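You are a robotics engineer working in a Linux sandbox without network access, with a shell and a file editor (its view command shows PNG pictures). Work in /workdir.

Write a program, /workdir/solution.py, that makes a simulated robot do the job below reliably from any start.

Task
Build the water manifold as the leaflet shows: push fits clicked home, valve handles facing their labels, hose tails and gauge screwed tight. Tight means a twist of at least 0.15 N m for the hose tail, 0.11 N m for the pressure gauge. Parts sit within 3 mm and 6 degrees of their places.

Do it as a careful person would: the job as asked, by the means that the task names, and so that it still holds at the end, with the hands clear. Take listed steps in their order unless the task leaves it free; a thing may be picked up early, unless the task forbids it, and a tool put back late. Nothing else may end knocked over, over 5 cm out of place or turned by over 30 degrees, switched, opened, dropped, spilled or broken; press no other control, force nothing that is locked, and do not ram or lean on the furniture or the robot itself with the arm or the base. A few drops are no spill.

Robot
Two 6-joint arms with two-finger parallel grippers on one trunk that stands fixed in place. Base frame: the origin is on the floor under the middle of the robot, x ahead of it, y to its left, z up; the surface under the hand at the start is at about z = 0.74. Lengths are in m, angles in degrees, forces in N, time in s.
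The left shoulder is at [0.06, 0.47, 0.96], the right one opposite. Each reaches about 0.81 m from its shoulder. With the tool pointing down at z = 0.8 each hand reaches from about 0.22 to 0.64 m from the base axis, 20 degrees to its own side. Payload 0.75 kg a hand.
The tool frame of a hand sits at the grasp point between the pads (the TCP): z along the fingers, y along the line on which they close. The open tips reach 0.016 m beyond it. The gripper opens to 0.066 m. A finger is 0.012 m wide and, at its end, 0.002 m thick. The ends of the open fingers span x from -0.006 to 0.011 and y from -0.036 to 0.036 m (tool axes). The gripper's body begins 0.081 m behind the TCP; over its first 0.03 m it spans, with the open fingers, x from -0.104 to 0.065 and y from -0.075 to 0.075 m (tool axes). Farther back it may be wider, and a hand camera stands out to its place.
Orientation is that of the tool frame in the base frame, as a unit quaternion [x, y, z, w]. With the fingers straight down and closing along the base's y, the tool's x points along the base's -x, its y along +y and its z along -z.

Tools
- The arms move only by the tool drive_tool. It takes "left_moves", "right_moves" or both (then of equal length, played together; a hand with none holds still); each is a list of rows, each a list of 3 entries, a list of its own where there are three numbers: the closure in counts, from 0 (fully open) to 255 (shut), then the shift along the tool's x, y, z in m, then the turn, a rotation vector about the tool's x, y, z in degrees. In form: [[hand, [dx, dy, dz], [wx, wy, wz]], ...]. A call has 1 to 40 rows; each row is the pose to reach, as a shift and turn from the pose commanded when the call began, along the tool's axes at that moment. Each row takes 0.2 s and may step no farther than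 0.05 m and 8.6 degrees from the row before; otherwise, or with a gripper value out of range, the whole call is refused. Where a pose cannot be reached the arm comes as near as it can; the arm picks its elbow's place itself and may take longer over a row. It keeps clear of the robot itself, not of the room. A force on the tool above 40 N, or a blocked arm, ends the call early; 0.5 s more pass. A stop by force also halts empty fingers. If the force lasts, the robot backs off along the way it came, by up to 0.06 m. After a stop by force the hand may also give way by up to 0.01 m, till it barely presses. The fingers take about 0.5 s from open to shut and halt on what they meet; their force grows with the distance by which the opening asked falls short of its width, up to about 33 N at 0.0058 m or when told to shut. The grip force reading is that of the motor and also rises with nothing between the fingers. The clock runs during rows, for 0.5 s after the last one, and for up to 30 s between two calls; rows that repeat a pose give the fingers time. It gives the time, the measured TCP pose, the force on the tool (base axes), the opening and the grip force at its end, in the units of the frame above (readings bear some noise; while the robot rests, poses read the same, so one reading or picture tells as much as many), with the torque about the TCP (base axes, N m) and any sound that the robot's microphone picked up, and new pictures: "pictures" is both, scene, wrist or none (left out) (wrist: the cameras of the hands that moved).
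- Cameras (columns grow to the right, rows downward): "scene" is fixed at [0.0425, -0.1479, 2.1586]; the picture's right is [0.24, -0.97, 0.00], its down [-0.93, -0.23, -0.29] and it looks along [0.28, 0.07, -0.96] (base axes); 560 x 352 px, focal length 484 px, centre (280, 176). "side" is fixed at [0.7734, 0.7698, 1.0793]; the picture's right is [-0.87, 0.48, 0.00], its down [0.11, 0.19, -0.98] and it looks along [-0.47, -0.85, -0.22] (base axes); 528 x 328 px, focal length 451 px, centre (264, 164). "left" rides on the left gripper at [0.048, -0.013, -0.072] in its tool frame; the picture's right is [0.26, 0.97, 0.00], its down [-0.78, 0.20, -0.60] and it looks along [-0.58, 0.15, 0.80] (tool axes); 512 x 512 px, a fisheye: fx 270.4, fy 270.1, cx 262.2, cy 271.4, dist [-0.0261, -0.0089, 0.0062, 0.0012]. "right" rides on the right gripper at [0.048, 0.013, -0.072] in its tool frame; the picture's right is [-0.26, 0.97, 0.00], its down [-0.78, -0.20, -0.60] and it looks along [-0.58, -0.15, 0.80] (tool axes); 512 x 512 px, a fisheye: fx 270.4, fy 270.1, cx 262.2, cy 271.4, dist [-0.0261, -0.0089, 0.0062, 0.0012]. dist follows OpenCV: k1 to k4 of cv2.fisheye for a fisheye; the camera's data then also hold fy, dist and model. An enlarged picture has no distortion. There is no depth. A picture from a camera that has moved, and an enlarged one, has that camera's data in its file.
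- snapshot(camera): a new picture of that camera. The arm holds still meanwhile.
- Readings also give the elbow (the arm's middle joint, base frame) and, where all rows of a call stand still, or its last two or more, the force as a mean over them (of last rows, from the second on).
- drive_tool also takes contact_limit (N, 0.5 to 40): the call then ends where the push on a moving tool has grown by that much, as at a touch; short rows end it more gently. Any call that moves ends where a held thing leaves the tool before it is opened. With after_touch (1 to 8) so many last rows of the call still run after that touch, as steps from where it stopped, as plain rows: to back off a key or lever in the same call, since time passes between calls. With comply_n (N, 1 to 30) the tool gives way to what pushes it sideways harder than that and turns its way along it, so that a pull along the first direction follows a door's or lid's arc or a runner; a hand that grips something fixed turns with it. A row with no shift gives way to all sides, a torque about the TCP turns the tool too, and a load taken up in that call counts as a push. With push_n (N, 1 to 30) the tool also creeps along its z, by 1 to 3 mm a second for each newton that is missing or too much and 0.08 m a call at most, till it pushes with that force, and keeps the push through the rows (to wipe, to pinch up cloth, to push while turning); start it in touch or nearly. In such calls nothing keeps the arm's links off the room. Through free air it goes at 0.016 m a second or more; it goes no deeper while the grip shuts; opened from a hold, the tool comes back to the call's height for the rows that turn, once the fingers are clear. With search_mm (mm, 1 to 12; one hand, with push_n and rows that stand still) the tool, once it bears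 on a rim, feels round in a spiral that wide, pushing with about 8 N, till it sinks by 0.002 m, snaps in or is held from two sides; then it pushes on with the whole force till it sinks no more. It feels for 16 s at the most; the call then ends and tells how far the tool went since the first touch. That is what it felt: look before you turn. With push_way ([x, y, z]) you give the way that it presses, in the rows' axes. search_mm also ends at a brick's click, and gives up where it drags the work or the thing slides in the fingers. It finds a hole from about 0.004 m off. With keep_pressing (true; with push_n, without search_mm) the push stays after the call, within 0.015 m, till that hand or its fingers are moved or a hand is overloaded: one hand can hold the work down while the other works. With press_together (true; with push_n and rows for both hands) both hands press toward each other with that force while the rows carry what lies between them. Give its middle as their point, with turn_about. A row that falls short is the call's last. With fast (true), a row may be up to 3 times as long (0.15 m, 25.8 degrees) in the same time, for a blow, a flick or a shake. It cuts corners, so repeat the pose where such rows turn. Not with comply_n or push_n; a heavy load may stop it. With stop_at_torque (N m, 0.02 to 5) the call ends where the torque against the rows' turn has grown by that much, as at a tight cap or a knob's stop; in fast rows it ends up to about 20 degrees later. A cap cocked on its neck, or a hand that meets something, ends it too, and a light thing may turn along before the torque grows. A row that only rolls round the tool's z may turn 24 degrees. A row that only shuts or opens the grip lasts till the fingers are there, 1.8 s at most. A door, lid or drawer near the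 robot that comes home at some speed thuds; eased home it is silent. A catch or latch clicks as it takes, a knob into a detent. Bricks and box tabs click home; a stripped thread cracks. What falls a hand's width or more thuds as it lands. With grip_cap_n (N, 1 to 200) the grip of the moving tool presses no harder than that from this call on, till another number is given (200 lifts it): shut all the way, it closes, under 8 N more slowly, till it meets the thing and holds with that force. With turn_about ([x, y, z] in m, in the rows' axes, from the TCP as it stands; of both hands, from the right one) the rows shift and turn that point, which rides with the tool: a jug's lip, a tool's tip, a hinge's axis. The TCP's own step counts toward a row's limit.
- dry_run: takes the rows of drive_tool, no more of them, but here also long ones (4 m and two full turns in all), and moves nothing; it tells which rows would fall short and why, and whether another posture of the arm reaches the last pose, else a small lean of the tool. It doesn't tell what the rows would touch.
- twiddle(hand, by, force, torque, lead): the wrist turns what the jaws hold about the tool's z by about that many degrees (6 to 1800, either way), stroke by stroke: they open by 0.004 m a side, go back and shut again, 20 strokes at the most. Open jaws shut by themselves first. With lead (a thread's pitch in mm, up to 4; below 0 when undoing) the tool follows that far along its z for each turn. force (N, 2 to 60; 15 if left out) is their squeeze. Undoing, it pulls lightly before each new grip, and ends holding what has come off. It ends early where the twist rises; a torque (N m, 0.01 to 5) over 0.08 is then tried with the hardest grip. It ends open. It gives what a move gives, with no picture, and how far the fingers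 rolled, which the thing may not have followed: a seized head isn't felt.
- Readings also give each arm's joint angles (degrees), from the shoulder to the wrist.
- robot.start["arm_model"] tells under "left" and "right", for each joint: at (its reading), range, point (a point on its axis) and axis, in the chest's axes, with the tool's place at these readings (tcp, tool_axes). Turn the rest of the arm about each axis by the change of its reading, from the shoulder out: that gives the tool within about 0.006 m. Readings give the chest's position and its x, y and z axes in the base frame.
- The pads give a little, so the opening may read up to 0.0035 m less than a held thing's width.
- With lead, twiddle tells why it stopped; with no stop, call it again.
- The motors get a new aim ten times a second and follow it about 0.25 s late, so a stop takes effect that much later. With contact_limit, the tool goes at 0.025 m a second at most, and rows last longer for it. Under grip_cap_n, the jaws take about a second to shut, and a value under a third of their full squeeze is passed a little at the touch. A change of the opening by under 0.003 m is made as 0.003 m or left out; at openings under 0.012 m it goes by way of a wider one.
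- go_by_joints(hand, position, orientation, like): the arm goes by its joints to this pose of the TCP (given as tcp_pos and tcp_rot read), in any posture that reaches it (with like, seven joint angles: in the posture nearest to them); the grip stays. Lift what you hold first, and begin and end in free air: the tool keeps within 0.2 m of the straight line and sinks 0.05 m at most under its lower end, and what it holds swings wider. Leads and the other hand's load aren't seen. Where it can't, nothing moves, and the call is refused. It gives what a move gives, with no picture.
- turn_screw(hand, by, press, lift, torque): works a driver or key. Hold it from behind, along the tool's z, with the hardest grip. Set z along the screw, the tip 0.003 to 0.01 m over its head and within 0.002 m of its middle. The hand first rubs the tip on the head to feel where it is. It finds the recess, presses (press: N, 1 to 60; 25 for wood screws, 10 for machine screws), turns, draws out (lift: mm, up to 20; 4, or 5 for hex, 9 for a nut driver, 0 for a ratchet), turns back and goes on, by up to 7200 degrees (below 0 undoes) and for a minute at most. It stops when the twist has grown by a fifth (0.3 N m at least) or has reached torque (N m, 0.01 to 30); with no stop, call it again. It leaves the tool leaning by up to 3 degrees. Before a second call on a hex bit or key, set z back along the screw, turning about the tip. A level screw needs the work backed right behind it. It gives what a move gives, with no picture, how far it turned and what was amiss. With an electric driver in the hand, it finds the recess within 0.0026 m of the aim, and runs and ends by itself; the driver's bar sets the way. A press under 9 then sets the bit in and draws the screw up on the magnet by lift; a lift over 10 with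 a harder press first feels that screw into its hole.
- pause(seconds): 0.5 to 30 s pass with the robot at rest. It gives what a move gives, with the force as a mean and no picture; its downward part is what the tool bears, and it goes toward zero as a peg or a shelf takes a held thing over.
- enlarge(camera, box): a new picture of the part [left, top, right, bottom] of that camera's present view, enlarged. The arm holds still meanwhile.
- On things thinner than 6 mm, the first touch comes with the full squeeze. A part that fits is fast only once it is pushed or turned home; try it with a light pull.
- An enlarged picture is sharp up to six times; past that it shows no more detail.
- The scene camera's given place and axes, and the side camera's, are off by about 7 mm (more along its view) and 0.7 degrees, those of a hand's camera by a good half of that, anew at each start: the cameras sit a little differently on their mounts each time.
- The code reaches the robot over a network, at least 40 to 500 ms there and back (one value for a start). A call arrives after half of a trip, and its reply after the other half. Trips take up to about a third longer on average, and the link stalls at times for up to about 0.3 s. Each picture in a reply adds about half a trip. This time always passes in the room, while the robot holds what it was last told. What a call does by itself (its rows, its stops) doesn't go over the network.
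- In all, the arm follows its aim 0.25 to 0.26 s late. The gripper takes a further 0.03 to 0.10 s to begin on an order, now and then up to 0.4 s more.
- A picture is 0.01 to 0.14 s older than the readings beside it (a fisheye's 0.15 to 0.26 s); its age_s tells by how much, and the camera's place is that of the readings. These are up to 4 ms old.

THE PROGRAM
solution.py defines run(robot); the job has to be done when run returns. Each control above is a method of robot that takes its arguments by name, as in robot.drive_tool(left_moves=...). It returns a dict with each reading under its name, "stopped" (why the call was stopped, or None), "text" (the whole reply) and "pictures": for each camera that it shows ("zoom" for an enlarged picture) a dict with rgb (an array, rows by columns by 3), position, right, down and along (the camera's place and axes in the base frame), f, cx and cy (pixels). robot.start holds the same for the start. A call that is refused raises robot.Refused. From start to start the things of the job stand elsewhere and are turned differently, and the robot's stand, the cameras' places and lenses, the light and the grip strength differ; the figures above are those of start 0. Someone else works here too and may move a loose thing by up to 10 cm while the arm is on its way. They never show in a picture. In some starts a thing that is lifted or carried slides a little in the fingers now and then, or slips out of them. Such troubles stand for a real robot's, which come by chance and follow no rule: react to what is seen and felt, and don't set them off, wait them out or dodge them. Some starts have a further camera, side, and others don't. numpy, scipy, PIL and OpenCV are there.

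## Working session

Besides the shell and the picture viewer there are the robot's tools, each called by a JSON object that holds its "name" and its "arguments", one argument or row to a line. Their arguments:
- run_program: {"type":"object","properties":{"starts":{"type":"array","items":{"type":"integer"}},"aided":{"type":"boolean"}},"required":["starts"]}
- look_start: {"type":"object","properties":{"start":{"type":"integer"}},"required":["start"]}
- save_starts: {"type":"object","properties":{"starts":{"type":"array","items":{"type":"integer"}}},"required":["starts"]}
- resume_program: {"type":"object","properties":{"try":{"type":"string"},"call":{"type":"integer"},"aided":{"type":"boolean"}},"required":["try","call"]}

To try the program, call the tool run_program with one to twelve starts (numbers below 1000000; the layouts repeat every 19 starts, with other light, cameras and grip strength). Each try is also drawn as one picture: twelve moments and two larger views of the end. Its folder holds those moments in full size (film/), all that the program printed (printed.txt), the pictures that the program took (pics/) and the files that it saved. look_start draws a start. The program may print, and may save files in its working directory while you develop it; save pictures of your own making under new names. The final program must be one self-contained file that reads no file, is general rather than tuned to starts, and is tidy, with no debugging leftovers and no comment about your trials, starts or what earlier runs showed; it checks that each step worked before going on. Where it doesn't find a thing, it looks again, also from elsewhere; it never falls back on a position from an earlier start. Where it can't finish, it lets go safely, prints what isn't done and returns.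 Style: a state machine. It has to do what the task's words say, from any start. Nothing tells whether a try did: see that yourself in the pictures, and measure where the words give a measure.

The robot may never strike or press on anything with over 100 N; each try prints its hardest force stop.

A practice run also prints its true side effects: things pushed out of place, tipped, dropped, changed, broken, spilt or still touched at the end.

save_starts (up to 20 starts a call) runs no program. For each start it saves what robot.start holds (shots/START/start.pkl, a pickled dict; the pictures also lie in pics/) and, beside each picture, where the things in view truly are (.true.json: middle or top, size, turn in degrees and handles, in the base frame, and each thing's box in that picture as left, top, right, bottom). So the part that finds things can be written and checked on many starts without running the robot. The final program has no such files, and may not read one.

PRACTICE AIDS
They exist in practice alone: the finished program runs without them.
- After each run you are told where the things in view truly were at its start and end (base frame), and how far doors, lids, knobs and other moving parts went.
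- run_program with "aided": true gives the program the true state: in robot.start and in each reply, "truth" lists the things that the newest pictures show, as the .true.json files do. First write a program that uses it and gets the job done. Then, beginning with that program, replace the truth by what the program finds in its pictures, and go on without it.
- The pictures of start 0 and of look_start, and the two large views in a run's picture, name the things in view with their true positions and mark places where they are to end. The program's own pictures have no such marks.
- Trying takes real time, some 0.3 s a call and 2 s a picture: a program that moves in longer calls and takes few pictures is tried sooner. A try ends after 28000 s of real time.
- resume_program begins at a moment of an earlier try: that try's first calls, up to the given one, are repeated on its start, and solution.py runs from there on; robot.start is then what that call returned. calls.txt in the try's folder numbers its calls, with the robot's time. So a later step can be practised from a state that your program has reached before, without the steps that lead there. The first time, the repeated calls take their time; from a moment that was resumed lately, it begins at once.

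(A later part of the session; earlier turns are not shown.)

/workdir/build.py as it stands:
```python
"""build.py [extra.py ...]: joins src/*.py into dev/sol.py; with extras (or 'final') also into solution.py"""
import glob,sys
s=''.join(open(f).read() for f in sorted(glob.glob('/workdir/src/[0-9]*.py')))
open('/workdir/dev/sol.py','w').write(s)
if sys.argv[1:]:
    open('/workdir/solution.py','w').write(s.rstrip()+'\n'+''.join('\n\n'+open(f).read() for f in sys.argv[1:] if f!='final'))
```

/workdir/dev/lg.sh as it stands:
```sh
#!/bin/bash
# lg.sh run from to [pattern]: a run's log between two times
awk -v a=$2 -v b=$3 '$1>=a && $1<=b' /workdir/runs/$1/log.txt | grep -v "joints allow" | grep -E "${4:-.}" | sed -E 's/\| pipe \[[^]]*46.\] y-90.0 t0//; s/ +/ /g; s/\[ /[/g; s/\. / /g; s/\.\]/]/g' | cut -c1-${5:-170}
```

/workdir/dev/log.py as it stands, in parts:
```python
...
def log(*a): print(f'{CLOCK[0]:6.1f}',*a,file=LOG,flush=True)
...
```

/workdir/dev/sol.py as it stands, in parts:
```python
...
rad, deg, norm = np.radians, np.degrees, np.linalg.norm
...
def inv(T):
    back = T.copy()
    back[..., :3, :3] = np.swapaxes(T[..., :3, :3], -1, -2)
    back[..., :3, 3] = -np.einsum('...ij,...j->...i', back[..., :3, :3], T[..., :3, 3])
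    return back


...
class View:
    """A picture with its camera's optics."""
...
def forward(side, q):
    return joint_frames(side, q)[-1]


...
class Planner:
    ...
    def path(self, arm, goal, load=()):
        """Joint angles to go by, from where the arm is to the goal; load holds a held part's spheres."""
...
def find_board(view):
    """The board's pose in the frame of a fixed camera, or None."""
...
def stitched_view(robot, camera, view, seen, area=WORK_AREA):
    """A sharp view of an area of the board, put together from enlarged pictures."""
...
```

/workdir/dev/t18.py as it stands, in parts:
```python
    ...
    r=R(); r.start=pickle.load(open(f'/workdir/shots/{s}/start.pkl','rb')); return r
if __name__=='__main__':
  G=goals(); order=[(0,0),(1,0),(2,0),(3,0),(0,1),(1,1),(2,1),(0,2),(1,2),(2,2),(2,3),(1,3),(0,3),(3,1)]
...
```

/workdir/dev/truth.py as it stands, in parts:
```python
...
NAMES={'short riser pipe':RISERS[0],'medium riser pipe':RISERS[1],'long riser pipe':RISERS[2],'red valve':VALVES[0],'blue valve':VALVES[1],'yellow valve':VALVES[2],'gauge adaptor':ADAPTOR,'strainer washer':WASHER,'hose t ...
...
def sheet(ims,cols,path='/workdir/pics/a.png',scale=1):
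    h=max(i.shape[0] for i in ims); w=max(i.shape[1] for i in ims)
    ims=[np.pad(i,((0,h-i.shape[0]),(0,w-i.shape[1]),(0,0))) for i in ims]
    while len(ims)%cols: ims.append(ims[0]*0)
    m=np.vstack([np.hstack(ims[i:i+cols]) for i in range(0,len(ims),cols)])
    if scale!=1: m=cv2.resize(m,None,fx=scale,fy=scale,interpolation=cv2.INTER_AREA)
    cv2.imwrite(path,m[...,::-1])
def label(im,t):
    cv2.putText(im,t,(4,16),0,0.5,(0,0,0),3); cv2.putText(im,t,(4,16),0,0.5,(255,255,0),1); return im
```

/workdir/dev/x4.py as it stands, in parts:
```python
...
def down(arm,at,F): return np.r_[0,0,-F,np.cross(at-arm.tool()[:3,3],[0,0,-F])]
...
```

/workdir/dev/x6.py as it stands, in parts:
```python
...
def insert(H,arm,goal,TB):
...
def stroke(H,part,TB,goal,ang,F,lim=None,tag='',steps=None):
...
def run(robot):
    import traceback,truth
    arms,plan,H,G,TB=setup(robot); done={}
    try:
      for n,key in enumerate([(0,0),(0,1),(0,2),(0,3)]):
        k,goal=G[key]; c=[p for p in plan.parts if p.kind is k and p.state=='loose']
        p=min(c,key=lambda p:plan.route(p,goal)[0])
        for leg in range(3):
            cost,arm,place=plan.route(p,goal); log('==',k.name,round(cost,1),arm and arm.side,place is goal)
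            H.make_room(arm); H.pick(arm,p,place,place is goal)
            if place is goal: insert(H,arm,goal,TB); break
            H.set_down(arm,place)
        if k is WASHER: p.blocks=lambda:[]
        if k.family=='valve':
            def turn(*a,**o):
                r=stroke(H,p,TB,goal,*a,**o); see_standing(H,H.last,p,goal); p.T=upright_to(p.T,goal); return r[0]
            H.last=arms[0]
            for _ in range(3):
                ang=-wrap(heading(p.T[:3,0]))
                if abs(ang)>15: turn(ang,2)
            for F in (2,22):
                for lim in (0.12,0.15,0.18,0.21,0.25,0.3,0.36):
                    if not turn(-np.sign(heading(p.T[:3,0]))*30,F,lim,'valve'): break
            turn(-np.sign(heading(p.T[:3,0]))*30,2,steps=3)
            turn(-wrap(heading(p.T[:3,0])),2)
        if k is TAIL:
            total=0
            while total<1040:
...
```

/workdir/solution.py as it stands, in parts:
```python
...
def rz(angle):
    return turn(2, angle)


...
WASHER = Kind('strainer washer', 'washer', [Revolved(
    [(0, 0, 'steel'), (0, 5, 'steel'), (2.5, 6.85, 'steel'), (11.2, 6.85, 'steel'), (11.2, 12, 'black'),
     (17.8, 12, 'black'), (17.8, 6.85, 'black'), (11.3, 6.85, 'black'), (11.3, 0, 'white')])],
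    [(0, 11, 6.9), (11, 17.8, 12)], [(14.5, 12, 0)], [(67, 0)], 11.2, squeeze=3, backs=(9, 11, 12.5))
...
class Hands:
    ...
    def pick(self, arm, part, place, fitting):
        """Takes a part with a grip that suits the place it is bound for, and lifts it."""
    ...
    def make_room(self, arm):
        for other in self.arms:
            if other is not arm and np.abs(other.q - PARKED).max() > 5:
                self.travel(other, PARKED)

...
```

```bash
cd /workdir && dev/lg.sh 020_start2 80 260 "truth|TEXT|STOP|stroke|Error|Trouble|standing" 190; tail -3 runs/020_start2/log.txt; echo; dev/lg.sh 020_start21 70 100 . 150;  tail -3 runs/020_start21/log.txt; echo; tail -8 runs/020_start9/log.txt
```

```text
 96.7 TEXT heard: snap
 100.6 truth | pipe [12 128 89] y164.0 t0 | valve [13 136 130] y170.0 t0 
 100.6 standing 0.93 [0.58 0.36 -0.15] -100.3
 110.9 stroke left lean 30.0 w 0.039 a 100.34970062718402 [33 40 71 32 61 -84]
 120.0 truth F2 lim None stop False got 99/100 tz -0.06 -0.19 Fz 2 1 q6 0.95 | pipe [12 128 89] y164.0 t0 | valve [3 128 130] y-91.0 t0 
 120.0 standing 0.59 [-0.13 0.12 -0.06] -99.7
 130.5 stroke left lean 30.0 w 0.039 a 99.68643256207358 [33 40 71 32 60 -84]
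 141.9 truth F2 lim None stop False got 97/100 tz -0.27 -0.30 Fz 25 20 q6 1.65 | pipe [17 123 89] y164.0 t0 | valve [22 115 131] y29.0 t3 
 141.9 standing 0.47 [0.38 -3.61 3.1 ] -104.6
 152.4 stroke left lean 30.0 w 0.039 a 104.64272604832009 [33 41 68 32 64 -88]
 161.7 truth F2 lim None stop False got 104/105 tz -0.06 -0.21 Fz -0 -1 q6 0.46 | pipe [15 124 89] y164.0 t0 | valve [22 129 131] y133.0 t2 
 161.7 standing 0.61 [0.04 -1.83 1.87] -101.0
 172.1 stroke left lean 58.0 w 0.039 a 30.0 [26 42 80 68 62 -116]
 175.8 STOP stopped in row 5 (left hand): the torque grew by the amount asked; the commanded pose is now the measured one
 178.9 truth valve F2 lim 0.12 stop True got 18/30 tz 0.09 0.20 Fz -0 -0 q6 -6.62 | pipe [16 124 89] y164.0 t0 | valve [18 132 131] y156.0 t2 
 178.9 standing 0.69 [1.11 -0.73 -0.7 ] -114.9
 188.5 stroke left lean 58.0 w 0.039 a 30.0 [25 50 65 61 76 -115]
 196.2 truth valve F2 lim 0.15 stop False got 30/30 tz 0.02 -0.25 Fz -1 1 q6 -0.25 | pipe [16 124 89] y164.0 t0 | valve [14 132 131] y-175.0 t2 
 196.2 standing 0.41 [1.19 -0.19 0.53] -107.7
 202.7 stroke left lean 58.0 w 0.039 a 30.0 [25 46 73 64 69 -116]
 207.6 STOP stopped in row 2 (left hand): the torque grew by the amount asked; the commanded pose is now the measured one
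 211.1 truth valve F22 lim 0.12 stop True got 2/30 tz -0.00 0.25 Fz 11 -2 q6 -5.97 | pipe [15 124 89] y164.0 t0 | valve [13 132 131] y-173.0 t2 
 211.1 standing 0.46 [1.47 -0.47 0.73] -103.1
 218.4 stroke left lean 58.0 w 0.039 a 30.0 [26 44 78 67 64 -116]
 223.4 STOP stopped in row 4 (left hand): the torque grew by the amount asked; the commanded pose is now the measured one
 226.7 truth valve F22 lim 0.15 stop True got 15/30 tz -0.02 0.21 Fz 10 -1 q6 -6.09 | pipe [15 124 89] y164.0 t0 | valve [12 132 131] y-158.0 t2 
 226.7 standing 0.42 [0.61 0.23 0.56] -99.9
 233.3 stroke left lean 58.0 w 0.039 a 30.0 [26 42 81 69 61 -116]
 243.0 truth valve F22 lim 0.18 stop False got 30/30 tz 0.08 -0.30 Fz 15 11 q6 0.04 | pipe [16 124 89] y164.0 t0 | valve [10 129 130] y-131.0 t0 
 243.0 standing 0.35 [0.31 -0.09 0.04] -93.2
 251.2 stroke left lean 58.0 w 0.039 a 30.0 [27 39 87 73 54 -117]
    raise Trouble(f'the fingers did not close on the {part.kind.name}')
<run_path>.Trouble: the fingers did not close on the red valve


 70.7 truth | pipe [12 128 89] y164.0 t0 
 70.7 shift 0.67 794 [-1.5 -0.4 0.3]
 70.7 standing 0.91 [0.33 0.17 -0.01] 30.4
 70.7 == red valve 6.1 left True
 81.5 locate red valve 0.79 [0.5 -0.2 0.4] [-0 -3.5 -0.3]
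 85.0 reach miss [0.9 -0.1 0.3] [-0.14 0.03 -0.09 0.11 -0.08 -0.12]
 86.4 pick red valve left width 0.039 0.0368 33.1
 88.4 held red valve 0.72 467 [0.6 0.1 -0.3] [-0.6 -0.1 -0.1]
 91.3 STOP stopped (left hand): the held thing left the tool; the commanded pose is now the measured one
 91.3 TEXT heard: thud, thud
 91.3 Traceback (most recent call last):
    raise Trouble(f'the {self.side} arm did not get where it was sent')
<run_path>.Trouble: the left arm did not get where it was sent


  34.3 Traceback (most recent call last):
  File "solution.py", line 1622, in run
    H.make_room(arm); H.pick(arm,p,place,place is goal)
                      ~~~~~~^^^^^^^^^^^^^^^^^^^^^^^^^^^
  File "solution.py", line 1381, in pick
    raise Trouble(f'no grip on the {part.kind.name}')
<run_path>.Trouble: no grip on the red riser
```

View /workdir/runs/020_start21/film.png

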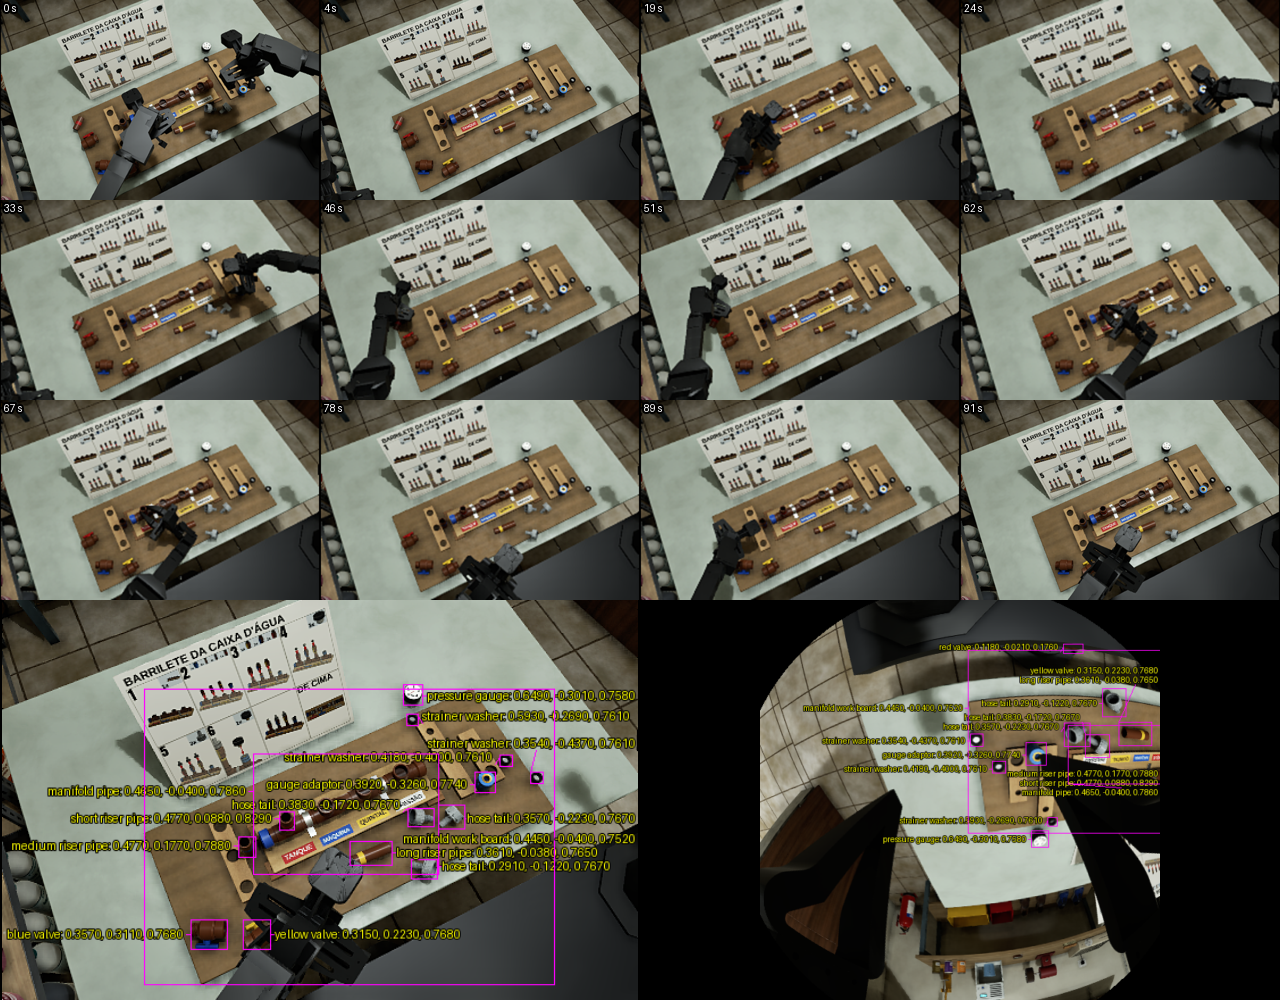

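```bash
cd /workdir/dev && python - <<'E'
from truth import *
for run,a,b in (('020_start21',84,92),('019_start3',207,217)):
    C=pickle.load(open(f'/workdir/runs/{run}/calls.pkl','rb'))
    for c in C:
        if a<=c[0]<=b: print(run,round(c[0],1),c[1],c[3].round(),forward(c[1],c[3])[:3,3].round(3),c[8],c[4].round())
E
tail -5 ../runs/020_start21/calls.txt; cat ../runs/020_start21/printed.txt
```

```text
020_start21 85.0 left [ 28.  27. 115. -38.  27. -28.] [0.47 0.32 0.78] 0.0554 [-3.  1.  2.]
020_start21 86.4 left [ 27.  27. 114. -37.  26. -29.] [0.47 0.32 0.78] 0.0368 [-3.  1.  1.]
020_start21 88.4 left [ 27.  21. 113. -30.  32. -37.] [0.47 0.32 0.82] 0.0368 [-0.  0. -4.]
020_start21 91.3 left [ 61. -10. 100.   0.  60.  -2.] [0.26 0.11 1.09] 0.0 [0. 0. 0.]
019_start3 207.3 left [ 27.  23. 122. -20.  52.  42.] [0.35 0.38 0.78] 0.0553 [ 1. -0.  2.]
019_start3 209.2 left [ 27.  23. 122. -21.  52.  43.] [0.35 0.39 0.78] 0.0367 [ 0. -0.  3.]
019_start3 211.0 left [ 27.  16. 121. -18.  60.  40.] [0.35 0.38 0.83] 0.0367 [ 0.  0. -4.]
019_start3 213.6 left [  3. -12. 100.   0.  60.  -0.] [0.46 0.45 1.1 ] 0.0367 [ 1.  0. -3.]
019_start3 216.4 left [  -1.   24.   96.   72.   75. -116.] [0.52 0.3  0.98] 0.0 [ 2.  0. -0.]
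59 85.0 s drive_tool
60 86.4 s drive_tool
61 88.4 s drive_tool
62 88.8 s enlarge
63 91.3 s go_by_joints
```

```bash
cd /workdir && python - <<'E'
x=open('dev/x6.py').read()
x=x.replace("r=stroke(H,p,TB,goal,*a,**o); see_standing","r=stroke(H,p,TB,goal,*a,**o); p.T=p.T@rz(r[1]); see_standing")
x=x.replace("""            H.make_room(arm); H.pick(arm,p,place,place is goal)
            if place is goal: insert(H,arm,goal,TB); break""","""            try: H.make_room(arm); H.pick(arm,p,place,place is goal)
            except Trouble as e: log('TROUBLE',e); continue
            if place is goal: insert(H,arm,goal,TB); break""").replace("for leg in range(3):\n            cost","for leg in range(5):\n            cost")
x=x.replace("        if k is WASHER: p.blocks=lambda:[]\n        if k.family=='valve':","        plan.grips[k].blind=0.2*plan.grips[k].lean[:,None]\n        if k is WASHER: p.blocks=lambda:[]\n        if k.family=='valve':")
x=x.replace("if abs(ang)>15: turn(ang,2)","if abs(ang)>15: turn(ang,2)")
open('dev/x6.py','w').write(x)
E
python build.py dev/log.py dev/x6.py && python -c "import ast;ast.parse(open('solution.py').read())"
```

```text
(no output)
```

{"name": "run_program", "arguments": {
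  "starts": [2,40],
  "aided": true
}}

```text
start 2: the program ran to its end; ended at 618 s after 478 calls; force stops 0; side effects: none; picture: runs/021_start2/film.png
truly, at the start (base frame, m): strainer washer middle [0.593, -0.269, 0.761], turned 94.0 degrees; strainer washer middle [0.418, -0.4, 0.761], turned 114.0 degrees; strainer washer middle [0.354, -0.437, 0.761], turned 116.0 degrees; short riser pipe middle [0.564, 0.342, 0.764], turned 43.0 degrees; red valve middle [0.48, 0.325, 0.768], turned 5.0 degrees; hose tail middle [0.291, -0.122, 0.767], turned 136.0 degrees; medium riser pipe middle [0.477, 0.177, 0.788], turned 72.0 degrees; blue valve middle [0.357, 0.311, 0.768], turned 154.0 degrees; hose tail middle [0.383, -0.172, 0.767], turned -39.0 degrees; long riser pipe middle [0.361, -0.038, 0.765], turned 177.0 degrees; yellow valve middle [0.315, 0.223, 0.768], turned 5.0 degrees; hose tail middle [0.357, -0.223, 0.767], turned 119.0 degrees; gauge adaptor middle [0.392, -0.326, 0.774], turned -15.0 degrees; pressure gauge middle [0.649, -0.301, 0.758], turned -126.0 degrees; manifold pipe middle [0.465, -0.04, 0.786], turned -90.0 degrees; manifold work board middle [0.445, -0.04, 0.752], turned -90.0 degrees
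truly, at the end (base frame, m): strainer washer middle [0.593, -0.269, 0.761], turned 94.0 degrees; strainer washer middle [0.418, -0.4, 0.761], turned 114.0 degrees; strainer washer middle [0.476, 0.088, 0.901], turned -99.0 degrees; short riser pipe middle [0.476, 0.088, 0.829], turned 164.0 degrees; red valve middle [0.469, 0.092, 0.87], turned -115.0 degrees; hose tail middle [0.475, 0.088, 0.917], turned 70.0 degrees; medium riser pipe middle [0.477, 0.178, 0.788], turned 72.0 degrees; blue valve middle [0.357, 0.311, 0.768], turned 154.0 degrees; hose tail middle [0.383, -0.172, 0.767], turned -39.0 degrees; long riser pipe middle [0.36, -0.038, 0.765], turned 177.0 degrees; yellow valve middle [0.315, 0.223, 0.768], turned 5.0 degrees; hose tail middle [0.357, -0.223, 0.767], turned 119.0 degrees; gauge adaptor middle [0.392, -0.326, 0.774], turned -15.0 degrees; pressure gauge middle [0.649, -0.301, 0.758], turned -126.0 degrees

start 40: the program ran to its end; ended at 367 s after 247 calls; force stops 0; side effects: manifold sieve2 is still touched; picture: runs/021_start40/film.png
truly, at the start (base frame, m): strainer washer middle [0.593, -0.269, 0.761], turned 94.0 degrees; strainer washer middle [0.418, -0.4, 0.761], turned 114.0 degrees; strainer washer middle [0.354, -0.437, 0.761], turned 116.0 degrees; short riser pipe middle [0.564, 0.342, 0.764], turned 43.0 degrees; red valve middle [0.48, 0.325, 0.768], turned 5.0 degrees; hose tail middle [0.291, -0.122, 0.767], turned 136.0 degrees; medium riser pipe middle [0.477, 0.177, 0.788], turned 72.0 degrees; blue valve middle [0.357, 0.311, 0.768], turned 154.0 degrees; hose tail middle [0.383, -0.172, 0.767], turned -39.0 degrees; long riser pipe middle [0.361, -0.038, 0.765], turned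 177.0 degrees; yellow valve middle [0.315, 0.223, 0.768], turned 5.0 degrees; hose tail middle [0.357, -0.223, 0.767], turned 119.0 degrees; gauge adaptor middle [0.392, -0.326, 0.774], turned -15.0 degrees; pressure gauge middle [0.649, -0.301, 0.758], turned -126.0 degrees; manifold pipe middle [0.465, -0.04, 0.786], turned -90.0 degrees; manifold work board middle [0.445, -0.04, 0.752], turned -90.0 degrees
truly, at the end (base frame, m): strainer washer middle [0.593, -0.269, 0.761], turned 94.0 degrees; strainer washer middle [0.418, -0.4, 0.761], turned 114.0 degrees; strainer washer middle [0.323, 0.082, 0.805], turned 111.0 degrees; short riser pipe middle [0.477, 0.087, 0.829], turned 164.0 degrees; red valve middle [0.469, 0.087, 0.87], turned -92.0 degrees; hose tail middle [0.292, -0.122, 0.767], turned 136.0 degrees; medium riser pipe middle [0.477, 0.177, 0.788], turned 72.0 degrees; blue valve middle [0.357, 0.311, 0.768], turned 154.0 degrees; hose tail middle [0.383, -0.172, 0.767], turned -39.0 degrees; long riser pipe middle [0.361, -0.038, 0.765], turned 177.0 degrees; yellow valve middle [0.315, 0.223, 0.768], turned 5.0 degrees; hose tail middle [0.357, -0.223, 0.767], turned 119.0 degrees; gauge adaptor middle [0.392, -0.326, 0.774], turned -15.0 degrees; pressure gauge middle [0.649, -0.301, 0.758], turned -126.0 degrees; manifold work board middle [0.445, -0.04, 0.752], turned -90.0 degrees; manifold pipe middle [0.465, -0.04, 0.786], turned -90.0 degrees
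```

```bash
cd /workdir; dev/lg.sh 021_start2 100 620 "truth|TEXT|Error|TROUBLE" 175 | sed -E 's/\| pipe \[[^]]*\] y164.0 t0//; s/truth //; s/\| washer[^|]*//' ; echo; dev/lg.sh 021_start40 100 620 "truth valve|TEXT|Error|TROUBLE" 175 | sed -E 's/\| pipe \[[^]]*\] y164.0 t0//; s/truth //' ; tail -3 runs/021_start40/log.txt
```

```text
 118.8 F2 lim None stop False got 100/101 tz 0.06 -0.17 Fz -2 2 q6 1.27  | valve [3 128 130] y-91.0 t0 
 134.7 valve F2 lim 0.12 stop True got 5/30 tz 0.01 0.20 Fz -0 3 q6 25.12  | valve [3 126 130] y-86.0 t0 
 147.1 valve F2 lim 0.15 stop True got -3/-30 tz 0.03 -0.16 Fz 4 0 q6 -27.08  | valve [3 128 130] y-89.0 t0 
 161.4 valve F2 lim 0.18 stop False got -29/-30 tz 0.03 0.15 Fz 3 -3 q6 -1.29  | valve [4 132 131] y-118.0 t0 
 176.2 valve F22 lim 0.12 stop True got 2/30 tz 0.01 0.23 Fz 13 5 q6 28.42  | valve [4 131 130] y-116.0 t0 
 191.4 valve F22 lim 0.15 stop True got 2/30 tz -0.01 0.15 Fz 9 1 q6 27.83  | valve [4 130 130] y-114.0 t0 
 207.5 valve F22 lim 0.18 stop True got 3/30 tz 0.06 0.19 Fz 14 2 q6 26.89  | valve [4 130 130] y-111.0 t0 
 222.4 valve F22 lim 0.21 stop True got 4/30 tz 0.06 0.20 Fz 14 2 q6 25.66  | valve [4 129 130] y-107.0 t0 
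 240.0 valve F22 lim 0.25 stop False got 28/30 tz 0.04 -0.24 Fz 11 11 q6 1.97  | valve [3 125 131] y-78.0 t1 
 249.0 step -3 got -1.8 tz 0.14 Fz 2 q6 -1.46  | valve [4 126 131] y-80.0 t1 
 250.3 step -6 got -5.1 tz 0.17 Fz -1 q6 -1.13  | valve [4 126 131] y-83.0 t1 
 251.6 step -9 got -8.2 tz 0.17 Fz -3 q6 -1.06  | valve [4 126 131] y-86.0 t1 
 252.9 step -12 got -11.1 tz 0.18 Fz -2 q6 -1.10  | valve [4 127 131] y-89.0 t1 
 254.2 step -15 got -14.0 tz 0.16 Fz -3 q6 -1.14  | valve [4 127 131] y-92.0 t1 
 255.6 step -18 got -17.1 tz 0.12 Fz -2 q6 -1.13  | valve [3 128 131] y-95.0 t1 
 256.9 step -21 got -20.4 tz 0.17 Fz 1 q6 -0.83  | valve [3 129 131] y-98.0 t1 
 258.2 step -24 got -23.0 tz 0.12 Fz 0 q6 -1.20  | valve [4 129 131] y-101.0 t1 
 259.5 step -27 got -26.1 tz 0.13 Fz 1 q6 -1.09  | valve [4 129 131] y-104.0 t1 
 260.8 step -30 got -29.2 tz 0.10 Fz -5 q6 -0.92  | valve [4 130 131] y-107.0 t1 
 264.8 F2 lim None stop False got -29/-30 tz -0.00 0.10 Fz 8 -5 q6 -0.92  | valve [4 130 131] y-107.0 t1 
 278.9 F2 lim None stop False got 15/16 tz 0.01 -0.18 Fz -1 1 q6 1.51  | valve [3 127 131] y-92.0 t1 
 339.8 | valve [3 127 131] y-92.0 t1 
 374.2 | valve [4 128 131] y-92.0 t2 | tail [14 128 183] y108.0 t2 
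 396.6 total 0 F3 lim None stop False got -120/-120 tz 0.02 0.03 Fz -1 -0 q6 -0.28 | valve [4 127 131] y-93.0 t1 | tail [12 125 182] y-12
 414.4 total 120 F3 lim None stop False got -120/-120 tz -0.06 -0.01 Fz -0 1 q6 -0.36 | valve [3 128 130] y-93.0 t1 | tail [11 128 181] y
 434.1 total 240 F3 lim None stop False got -150/-150 tz 0.06 0.03 Fz -0 -1 q6 -0.01 | valve [4 129 131] y-94.0 t2 | tail [13 130 181] y7
 453.1 total 390 F3 lim None stop False got -135/-135 tz -0.01 0.09 Fz 0 0 q6 -0.24 | valve [3 128 131] y-95.0 t1 | tail [11 126 180] y-5
 471.7 total 524 F3 lim None stop False got -135/-135 tz 0.03 0.07 Fz -0 -0 q6 -0.12 | valve [3 129 130] y-96.0 t1 | tail [11 129 180] y1
 489.1 total 659 F3 lim None stop False got -135/-135 tz 0.02 0.03 Fz 4 -2 q6 -0.35 | valve [3 128 130] y-96.0 t0 | tail [11 128 179] y33
 506.7 total 794 F3 lim None stop False got -135/-135 tz -0.03 0.09 Fz 2 2 q6 -0.34 | valve [3 128 130] y-96.0 t0 | tail [11 128 178] y-1
 523.3 total 929 F3 lim None stop False got -121/-121 tz -0.01 0.05 Fz 1 -4 q6 -0.27 | valve [3 128 130] y-96.0 t0 | tail [11 127 177] y1
 534.1 step -5 got -5.3 tz 0.07 Fz 3 q6 0.21 | valve [3 128 130] y-96.0 t1 | tail [12 128 177] y133.0 t1 
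 535.5 step -10 got -10.1 tz 0.02 Fz 4 q6 -0.02 | valve [3 128 130] y-96.0 t0 | tail [12 128 177] y128.0 t0 
 536.8 step -15 got -14.8 tz 0.06 Fz 3 q6 -0.45 | valve [3 128 130] y-96.0 t0 | tail [12 128 177] y123.0 t0 
 538.1 step -20 got -20.0 tz 0.01 Fz 3 q6 -0.25 | valve [3 128 130] y-96.0 t0 | tail [12 128 177] y118.0 t0 
 539.4 step -25 got -25.0 tz 0.03 Fz 2 q6 -0.44 | valve [3 128 130] y-96.0 t0 | tail [12 127 177] y113.0 t0 
 540.7 step -30 got -29.9 tz 0.09 Fz 2 q6 -0.35 | valve [3 128 130] y-96.0 t0 | tail [12 127 177] y109.0 t0 
 542.0 step -35 got -34.9 tz 0.02 Fz 3 q6 -0.46 | valve [3 128 130] y-96.0 t0 | tail [12 127 177] y104.0 t0 
 543.3 step -40 got -40.0 tz 0.02 Fz 2 q6 -0.06 | valve [3 128 130] y-96.0 t0 | tail [12 127 177] y99.0 t0 
 544.6 step -45 got -45.2 tz 0.01 Fz 3 q6 0.03 | valve [3 128 130] y-96.0 t0 | tail [12 127 177] y94.0 t0 
 545.9 step -50 got -49.7 tz 0.04 Fz 1 q6 -0.71 | valve [3 128 130] y-96.0 t0 | tail [12 127 177] y89.0 t0 
 547.2 step -55 got -55.0 tz 0.03 Fz 4 q6 -0.27 | valve [3 128 130] y-96.0 t0 | tail [12 127 177] y84.0 t0 
 548.5 step -60 got -59.9 tz 0.05 Fz 1 q6 -0.45 | valve [3 128 130] y-96.0 t0 | tail [12 127 177] y79.0 t0 
 549.8 step -65 got -64.8 tz 0.02 Fz -0 q6 -0.57 | valve [3 128 130] y-96.0 t0 | tail [12 127 177] y75.0 t0 
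 551.1 step -70 got -70.3 tz 0.05 Fz 1 q6 0.15 | valve [3 128 130] y-96.0 t0 | tail [11 127 177] y69.0 t0 
 552.4 step -75 got -74.5 tz 0.05 Fz 0 q6 -0.77 | valve [3 128 130] y-96.0 t0 | tail [11 128 177] y65.0 t0 
 553.7 step -80 got -79.2 tz 0.18 Fz 0 q6 -1.20 | valve [3 129 130] y-97.0 t0 | tail [11 128 177] y62.0 t0 
 555.1 step -85 got -84.8 tz 0.09 Fz 0 q6 -0.58 | valve [3 129 130] y-99.0 t0 | tail [11 127 177] y57.0 t0 
 556.4 step -90 got -89.5 tz 0.16 Fz -0 q6 -0.81 | valve [3 129 130] y-102.0 t0 | tail [11 128 177] y53.0 t0 
 557.7 step -95 got -94.7 tz 0.06 Fz 0 q6 -0.41 | valve [3 130 130] y-103.0 t1 | tail [11 128 177] y48.0 t1 
 559.0 step -100 got -99.7 tz 0.08 Fz 0 q6 -0.45 | valve [3 129 130] y-103.0 t0 | tail [11 128 177] y43.0 t0 
 560.3 step -105 got -105.1 tz 0.04 Fz 0 q6 -0.11 | valve [3 129 130] y-103.0 t0 | tail [11 128 177] y37.0 t0 
 564.4 F3 lim None stop False got -105/-105 tz 0.04 0.04 Fz -0 0 q6 -0.11 | valve [3 130 130] y-103.0 t0 | tail [11 128 177] y37.0 t0 
 577.8 step -5 got -4.9 tz 0.06 Fz 12 q6 -0.11 | valve [3 130 130] y-103.0 t1 | tail [12 129 177] y33.0 t1 
 579.1 step -10 got -9.0 tz 0.20 Fz 12 q6 -1.34 | valve [3 131 130] y-107.0 t1 | tail [11 129 177] y29.0 t1 
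 580.4 step -15 got -14.1 tz 0.23 Fz 13 q6 -1.16 | valve [4 131 130] y-112.0 t1 | tail [11 129 177] y24.0 t1 
 581.7 step -20 got -19.1 tz 0.19 Fz 16 q6 -1.17 | valve [4 132 130] y-117.0 t0 | tail [12 128 177] y19.0 t0 
 583.0 step -25 got -23.9 tz 0.21 Fz 14 q6 -1.27 | valve [4 133 130] y-121.0 t0 | tail [11 129 177] y15.0 t0 
 584.3 step -30 got -28.8 tz 0.22 Fz 14 q6 -1.45 | valve [5 133 130] y-126.0 t0 | tail [11 128 177] y10.0 t0 
 588.4 F22 lim None stop False got -29/-30 tz -0.06 0.22 Fz 16 14 q6 -1.45 | valve [5 133 130] y-126.0 t0 | tail [11 128 177] y10.0 t0 
 595.9 step 5 got 4.7 tz -0.05 Fz -3 q6 0.39 | valve [4 133 130] y-123.0 t1 | tail [10 129 177] y14.0 t1 
 597.2 step 10 got 9.8 tz -0.05 Fz 1 q6 0.24 | valve [4 132 130] y-119.0 t1 | tail [10 129 177] y19.0 t1 
 598.5 step 15 got 14.6 tz 0.00 Fz -5 q6 0.63 | valve [4 132 131] y-116.0 t1 | tail [10 129 177] y24.0 t1 
 599.8 step 20 got 20.0 tz -0.05 Fz 0 q6 0.20 | valve [4 132 131] y-116.0 t1 | tail [10 128 177] y29.0 t1 
 601.1 step 25 got 25.0 tz -0.02 Fz 1 q6 0.06 | valve [3 132 130] y-116.0 t1 | tail [10 128 177] y34.0 t1 
 602.4 step 30 got 30.0 tz 0.03 Fz 1 q6 0.02 | valve [3 132 130] y-116.0 t1 | tail [10 128 177] y40.0 t1 
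 603.7 step 35 got 34.8 tz -0.02 Fz 1 q6 0.38 | valve [4 132 130] y-116.0 t1 | tail [10 128 177] y44.0 t1 
 605.0 step 40 got 40.1 tz 0.00 Fz 0 q6 0.06 | valve [3 132 130] y-116.0 t1 | tail [10 128 177] y50.0 t1 
 606.3 step 45 got 44.9 tz -0.01 Fz 2 q6 0.33 | valve [4 132 130] y-116.0 t1 | tail [10 128 177] y54.0 t1 
 607.6 step 50 got 49.9 tz 0.00 Fz 2 q6 0.35 | valve [4 131 130] y-115.0 t1 | tail [11 128 177] y59.0 t1 
 608.9 step 55 got 54.9 tz -0.06 Fz 2 q6 0.29 | valve [4 131 130] y-115.0 t1 | tail [10 128 177] y64.0 t1 
 610.2 step 60 got 60.0 tz -0.05 Fz 1 q6 0.26 | valve [4 132 130] y-115.0 t1 | tail [10 128 177] y69.0 t1 
 614.2 F3 lim None stop False got 60/60 tz -0.03 -0.05 Fz 5 1 q6 0.26 | valve [4 132 130] y-115.0 t1 | tail [10 128 177] y70.0 t1 

 114.3 TEXT heard: snap
 159.9 valve F2 lim 0.12 stop True got 4/30 tz -0.01 0.20 Fz -1 6 q6 26.43  | valve [3 127 130] y-88.0 t0 
 177.9 valve F2 lim 0.15 stop False got -29/-30 tz -0.03 0.18 Fz 5 -3 q6 -1.30  | valve [4 131 131] y-116.0 t0 
 195.5 valve F22 lim 0.12 stop True got 2/30 tz 0.08 0.22 Fz 13 6 q6 28.11  | valve [5 130 131] y-114.0 t1 
 214.7 valve F22 lim 0.15 stop True got 3/30 tz -0.04 0.19 Fz 17 4 q6 27.70  | valve [5 131 130] y-112.0 t0 
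 232.2 valve F22 lim 0.18 stop True got 3/30 tz 0.04 0.22 Fz 13 4 q6 27.30  | valve [5 130 130] y-109.0 t0 
 249.9 valve F22 lim 0.21 stop True got 11/30 tz 0.05 0.19 Fz 4 1 q6 19.77  | valve [4 129 130] y-99.0 t0 
 270.1 valve F22 lim 0.25 stop False got 28/30 tz -0.06 -0.27 Fz 16 16 q6 2.18  | valve [4 125 130] y-70.0 t0 
    raise Trouble(f'the {self.held.kind.name} cannot be held at its place')
<run_path>.Trouble: the strainer washer cannot be held at its place
```

```bash
cd /workdir && dev/lg.sh 021_start2 548 603 "truth" 250 | sed -E 's/truth //; s/got.*q6 [-0-9.]*//' | cut -c1-150; cd dev; python - <<'E'
from truth import *
C=pickle.load(open('/workdir/runs/021_start2/calls.pkl','rb'))
for c in C:
    if 547<=c[0]<=603: print(round(c[0],1),c[3].round(1)[3:],c[4].round(0),c[5].round(2),c[8])
E
```

```text
 548.5 step -60  | washer [12 127 161] y-79.0 t0 | valve [3 128 130] y-96.0 t0 | tail [12 127 177] y79.0 t0 
 549.8 step -65  | washer [12 127 161] y-79.0 t0 | valve [3 128 130] y-96.0 t0 | tail [12 127 177] y75.0 t0 
 551.1 step -70  | washer [11 127 161] y-79.0 t0 | valve [3 128 130] y-96.0 t0 | tail [11 127 177] y69.0 t0 
 552.4 step -75  | washer [11 128 161] y-79.0 t0 | valve [3 128 130] y-96.0 t0 | tail [11 128 177] y65.0 t0 
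 553.7 step -80  | washer [11 128 161] y-80.0 t0 | valve [3 129 130] y-97.0 t0 | tail [11 128 177] y62.0 t0 
 555.1 step -85  | washer [11 128 161] y-82.0 t0 | valve [3 129 130] y-99.0 t0 | tail [11 127 177] y57.0 t0 
 556.4 step -90  | washer [11 128 161] y-85.0 t0 | valve [3 129 130] y-102.0 t0 | tail [11 128 177] y53.0 t0 
 557.7 step -95  | washer [11 128 161] y-86.0 t1 | valve [3 130 130] y-103.0 t1 | tail [11 128 177] y48.0 t1 
 559.0 step -100  | washer [11 128 161] y-86.0 t0 | valve [3 129 130] y-103.0 t0 | tail [11 128 177] y43.0 t0 
 560.3 step -105  | washer [11 128 161] y-86.0 t0 | valve [3 129 130] y-103.0 t0 | tail [11 128 177] y37.0 t0 
 564.4 F3 lim None stop False  | washer [11 128 161] y-86.0 t0 | valve [3 130 130] y-103.0 t0 | tail [11 128 177] y37.0 t0 
 577.8 step -5  | washer [12 129 161] y-86.0 t1 | valve [3 130 130] y-103.0 t1 | tail [12 129 177] y33.0 t1 
 579.1 step -10  | washer [11 129 161] y-90.0 t1 | valve [3 131 130] y-107.0 t1 | tail [11 129 177] y29.0 t1 
 580.4 step -15  | washer [11 129 161] y-95.0 t1 | valve [4 131 130] y-112.0 t1 | tail [11 129 177] y24.0 t1 
 581.7 step -20  | washer [12 128 161] y-100.0 t0 | valve [4 132 130] y-117.0 t0 | tail [12 128 177] y19.0 t0 
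 583.0 step -25  | washer [11 129 161] y-105.0 t0 | valve [4 133 130] y-121.0 t0 | tail [11 129 177] y15.0 t0 
 584.3 step -30  | washer [11 129 161] y-110.0 t0 | valve [5 133 130] y-126.0 t0 | tail [11 128 177] y10.0 t0 
 588.4 F22 lim None stop False  | washer [11 128 161] y-110.0 t0 | valve [5 133 130] y-126.0 t0 | tail [11 128 177] y10.0 t0 
 595.9 step 5  | washer [11 129 161] y-106.0 t1 | valve [4 133 130] y-123.0 t1 | tail [10 129 177] y14.0 t1 
 597.2 step 10  | washer [11 129 161] y-103.0 t1 | valve [4 132 130] y-119.0 t1 | tail [10 129 177] y19.0 t1 
 598.5 step 15  | washer [11 129 161] y-99.0 t1 | valve [4 132 131] y-116.0 t1 | tail [10 129 177] y24.0 t1 
 599.8 step 20  | washer [11 128 161] y-99.0 t1 | valve [4 132 131] y-116.0 t1 | tail [10 128 177] y29.0 t1 
 601.1 step 25  | washer [10 128 161] y-99.0 t1 | valve [3 132 130] y-116.0 t1 | tail [10 128 177] y34.0 t1 
 602.4 step 30  | washer [10 128 161] y-99.0 t1 | valve [3 132 130] y-116.0 t1 | tail [10 128 177] y40.0 t1 
547.2 [ 1.2 65.7 -8.9] [ 0. -1.  4.] [0.21 0.16 0.03] 0.0131
548.5 [  2.7  66.1 -14.6] [-5.  4.  1.] [-0.14 -0.18  0.05] 0.0131
549.8 [  4.1  67.2 -20.4] [-5.  4. -0.] [0.19 0.1  0.02] 0.0131
551.1 [  5.9  67.4 -26.9] [-2.  2.  1.] [-0.11 -0.22  0.05] 0.0131
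552.4 [  7.   68.8 -31.7] [-3.  3.  0.] [0.13 0.05 0.05] 0.0131
553.7 [  8.   69.6 -36.9] [-4.  4.  0.] [-0.03 -0.12  0.18] 0.0131
555.1 [  9.3  70.8 -43.1] [-5.  4.  0.] [-0.19 -0.09  0.09] 0.0131
556.4 [ 10.4  72.5 -48.3] [-5.  4. -0.] [-0.12 -0.18  0.16] 0.0131
557.7 [ 11.5  73.4 -54. ] [-5.  5.  0.] [ 0.06 -0.07  0.06] 0.0131
559.0 [ 12.2  75.2 -59.2] [-4.  3.  0.] [0.15 0.02 0.08] 0.0131
560.3 [ 13.1  77.3 -64.6] [-5.  4.  0.] [ 0.02 -0.23  0.04] 0.0131
561.3 [ 13.   77.5 -64.7] [ 3. -2.  1.] [ 0.22  0.16 -0.04] 0.0131
562.5 [ 12.9  77.4 -64.7] [ 1. -0. -0.] [-0.1   0.03  0.01] 0.0311
564.4 [ 12.6  85.9 -64. ] [ 1. -0. -2.] [-0.11 -0.08 -0.03] 0.0311
566.7 [-6.3 71.2 20.7] [ 6. -6.  1.] [0.06 0.08 0.01] 0.0311
567.9 [-6.6 70.9 20.9] [ 6. -6.  1.] [0.07 0.11 0.02] 0.0522
569.6 [-6.3 67.4 21.2] [-0. -1.  2.] [0.1  0.1  0.03] 0.0522
570.9 [-6.8 63.4 20.7] [ 0. -1.  2.] [ 0.1   0.07 -0.03] 0.0522
571.9 [-6.7 63.4 20.4] [-4.  4. -0.] [-0.08 -0.08 -0.03] 0.0522
572.7 [-6.7 63.6 20.6] [ 1.  1. -2.] [-0.05 -0.06  0.  ] 0.0522
574.4 [-6.6 63.7 20.4] [ 1. -1. -2.] [-0.08 -0.22 -0.02] 0.035
575.5 [-6.6 63.7 20.6] [1. 1. 7.] [ 0.22 -0.07 -0.03] 0.035
576.5 [-6.6 63.6 20.7] [ 1.  0. 16.] [ 0.22 -0.01 -0.06] 0.035
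577.8 [-4.9 63.1 15. ] [ 3. -3. 12.] [ 0.28 -0.06  0.06] 0.035
579.1 [-3.7 62.1 10.2] [ 4. -4. 12.] [ 0.16 -0.07  0.2 ] 0.0347
580.4 [-2.1 61.7  4. ] [ 3. -3. 13.] [0.2  0.06 0.23] 0.0347
581.7 [-0.4 61.5 -2. ] [ 2. -2. 16.] [0.22 0.09 0.19] 0.0347
583.0 [ 1.3 61.9 -8. ] [-1.  1. 14.] [-0.02 -0.23  0.21] 0.0347
584.3 [  2.7  62.4 -13.8] [-1.  1. 14.] [-0.02 -0.24  0.22] 0.0347
585.3 [  2.7  62.5 -13.9] [-4.  3. -0.] [-0.04 -0.12  0.  ] 0.0347
586.5 [  2.7  62.5 -13.7] [-4.  4. -1.] [-0.08 -0.09  0.01] 0.0517
588.4 [  2.6  69.7 -13.7] [-0. -0. -3.] [-0.08 -0.09  0.04] 0.0517
589.5 [  3.1  69.  -15.1] [ 7. -6.  1.] [ 0.11  0.05 -0.03] 0.0517
590.5 [  3.1  68.8 -15.1] [ 6. -6.  1.] [ 0.03  0.11 -0.  ] 0.0517
592.2 [  2.9  65.8 -15.1] [ 1. -0.  2.] [0.05 0.1  0.01] 0.0517
593.4 [  2.8  61.9 -15.1] [ 1. -1.  2.] [ 0.06  0.08 -0.01] 0.0517
594.7 [  2.6  61.8 -15. ] [ 0. -0.  5.] [ 0.23  0.22 -0.03] 0.0347
595.9 [ 1.  62.2 -9.2] [ 2. -1. -3.] [-0.05  0.06 -0.05] 0.0347
597.2 [-0.7 62.  -3. ] [ 5. -4.  1.] [ 0.11  0.09 -0.05] 0.0347
598.5 [-1.9 62.1  2.7] [ 1. -1. -5.] [-0.02 -0.09  0.  ] 0.0347
599.8 [-3.6 62.8  9.1] [-4.  4.  0.] [-0.14 -0.04 -0.05] 0.0347
601.1 [-5.4 63.4 15.2] [-5.  4.  1.] [-0.18 -0.16 -0.02] 0.0347
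602.4 [-6.7 63.9 21.2] [-4.  4.  1.] [-0.1   0.13  0.03] 0.0347
```

```bash
cd /workdir
ls runs | grep -E "^01[12]"; cd dev; python - <<'E'
from truth import *
ims=[]
for d in sorted(glob.glob('/workdir/runs/012_start*'))[:6]:
    L=pickle.load(open(d+'/log.pkl','rb'))
    if not ims: print(type(L), L.keys() if isinstance(L,dict) else len(L))
    big=L['big']; rgb=big['rgb'] if isinstance(big,dict) else big.rgb
    print(d,rgb.shape); ims.append(label(rgb.copy(),d[-9:]))
sheet(ims,2,scale=0.6)
E
```

```text
011_start1007
012_start1008
012_start1010
012_start1011
012_start1012
012_start1013
012_start1016
012_start1020
012_start1023
012_start1024
012_start1026
<class 'dict'> dict_keys(['truth', 'close', 'big', 'seen', 'small', 'looks', 'B'])Traceback (most recent call last):
  File "<stdin>", line 6, in <module>
AttributeError: 'tuple' object has no attribute 'rgb'
```

```bash
cd /workdir/dev; grep -n "big" x1.py; python - <<'E'
from truth import *
L=pickle.load(open('/workdir/runs/012_start1008/log.pkl','rb'))
for k in('big','small'): print(k,[getattr(x,'shape',x) for x in L[k]] if isinstance(L[k],tuple) else type(L[k]))
E
ls ../runs/019_start2/pics | head -24 | tr '\n' ' '; cat ../runs/019_start2/pics/004_zoom.json | head -c 600
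```

```text
8:    big=stitched_view(robot,'scene',view,seen); out.update(big=(big.rgb,big.focal,big.centre,big.stated),seen=seen,small=(view.rgb,view.focal,view.centre,view.stated))
big [(984, 1491, 3), (2,), (2,), (4, 4)]
small [(352, 560, 3), (2,), (2,), (4, 4)]
000_left.json 000_left.png 000_right.json 000_right.png 000_scene.json 000_scene.png 000_side.json 000_side.png 003_scene.json 003_scene.png 004_zoom.json 004_zoom.png 005_zoom.json 005_zoom.png 006_zoom.json 006_zoom.png 007_zoom.json 007_zoom.png 008_zoom.json 008_zoom.png 009_zoom.json 009_zoom.png 011_left.json 011_left.png {"position": [0.693, 0.0033, 1.7937], "right": [0.0251, 0.9997, 0.0], "down": [0.9496, -0.0239, -0.3126], "along": [-0.3125, 0.0079, -0.9499], "f": 1301.9, "cx": 827.2, "cy": 162.7, "age_s": 0.068}
```

```bash
cd /workdir/dev; cat > data.py <<'E'
"""collects the stitched overhead views of all runs into views/NAME.pkl"""
from truth import *
import os
os.makedirs('/workdir/dev/views',exist_ok=True)
def pic(f):
    d=json.load(open(f.replace('.png','.json'))); d['rgb']=cv2.imread(f)[...,::-1].copy(); return d
def layout_truth(s):
    out=[]
    files=glob.glob(f'/workdir/shots/{s%19}/pics/*.true.json')
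    lists=[json.load(open(f))['things'] for f in files]
    lists+=[pickle.load(open(d+'/log.pkl','rb'))['truth'] for d in glob.glob('/workdir/runs/012_start*') if int(d.split('start')[1])%19==s%19]
    for l in lists:
        for x in l:
            if not any(y['name']==x['name'] and norm(np.subtract(x['centre'],y['centre']))<0.012 for y in out): out.append(x)
    return out
class Replay:
    def __init__(s,files): s.files=list(files)
    def enlarge(s,**k): return dict(pictures=dict(zoom=pic(s.files.pop(0))))
def load(name):
    L=pickle.load(open(f'/workdir/dev/views/{name}.pkl','rb')); return View(L['big']),View(L['small']),L['seen'],layout_truth(L['start'])
def asdict(v):
    r,d,a,p=v.stated[:3].T; return dict(rgb=v.rgb,f=v.focal[0],fy=v.focal[1],cx=v.centre[0],cy=v.centre[1],right=r,down=d,along=a,position=p)
def names(): return sorted((os.path.basename(f)[:-4] for f in glob.glob('/workdir/dev/views/*.pkl')),key=int)
if __name__=='__main__':
  for d in sorted(glob.glob('/workdir/runs/0*_start*')):
    s=int(d.split('start')[1])
    if os.path.exists(f'/workdir/dev/views/{s}.pkl'): continue
    fs=sorted(glob.glob(d+'/pics/*.png'))
    sc=[i for i,f in enumerate(fs) if f.endswith('_scene.png') and not f.endswith('000_scene.png') and i+1<len(fs) and 'zoom' in fs[i+1]]
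    if not sc or int(os.path.basename(d)[:3])<11: continue
    view=View(pic(fs[sc[0]])); seen=find_board(view)
    try: big=stitched_view(Replay([f for f in fs[sc[0]+1:] if 'zoom' in f]),'scene',view,seen)
    except Exception as e: print(d,e); continue
    pickle.dump(dict(big=asdict(big),small=asdict(view),seen=seen,start=s),open(f'/workdir/dev/views/{s}.pkl','wb'))
    print(s,s%19,big.rgb.shape,inv(seen)[:3,3].round(2),len([x for x in layout_truth(s) if x['name'] in NAMES]),any('leaflet' in x['name'] for x in layout_truth(s)))
E
python data.py; python - <<'E'
from data import *
sheet([label(cv2.resize(load(n)[1].rgb,(560,352)),n) for n in names()[:20]],4,scale=0.85)
E
```

```text
1007 0 (1041, 1485, 3) [-0.5  -0.19  1.38] 14 False
1008 1 (984, 1491, 3) [-0.22  0.17  1.09] 14 False
1010 3 (1295, 1355, 3) [-0.23 -0.19  1.06] 14 False
1011 4 (698, 1403, 3) [-0.25 -0.03  1.12] 14 False
1012 5 (1161, 1466, 3) [-0.44 -0.29  1.36] 14 False
1013 6 (1369, 1251, 3) [-0.22 -0.24  1.08] 14 False
1016 9 (694, 1397, 3) [ 0.16 -0.01  1.55] 14 False
1020 13 (1001, 1505, 3) [0.08 0.06 1.1 ] 14 False
1023 16 (1190, 1376, 3) [0.11 0.27 1.44] 14 False
1024 17 (1289, 1475, 3) [-0.3  -0.24  0.99] 14 False
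1026 0 (1346, 1411, 3) [-0.41  0.27  1.4 ] 14 False
1 1 (894, 1472, 3) [-0.26  0.16  1.09] 14 False
2 2 (704, 1476, 3) [0.23 0.05 1.06] 14 False
3 3 (1050, 1490, 3) [-0.48  0.22  1.37] 14 False
4 4 (1094, 1484, 3) [-0.3  -0.15  1.1 ] 14 False
5 5 (1106, 1492, 3) [-0.45 -0.19  1.38] 14 False
8 8 (779, 1419, 3) [-0.24  0.02  1.05] 14 False
6 6 (930, 1502, 3) [0.23 0.12 1.09] 14 False
9 9 (748, 1419, 3) [-0.55  0.06  1.47] 14 False
21 2 (999, 1492, 3) [-0.29  0.2   1.04] 14 False
40 2 (1123, 1467, 3) [0.16 0.2  1.06] 14 False
```

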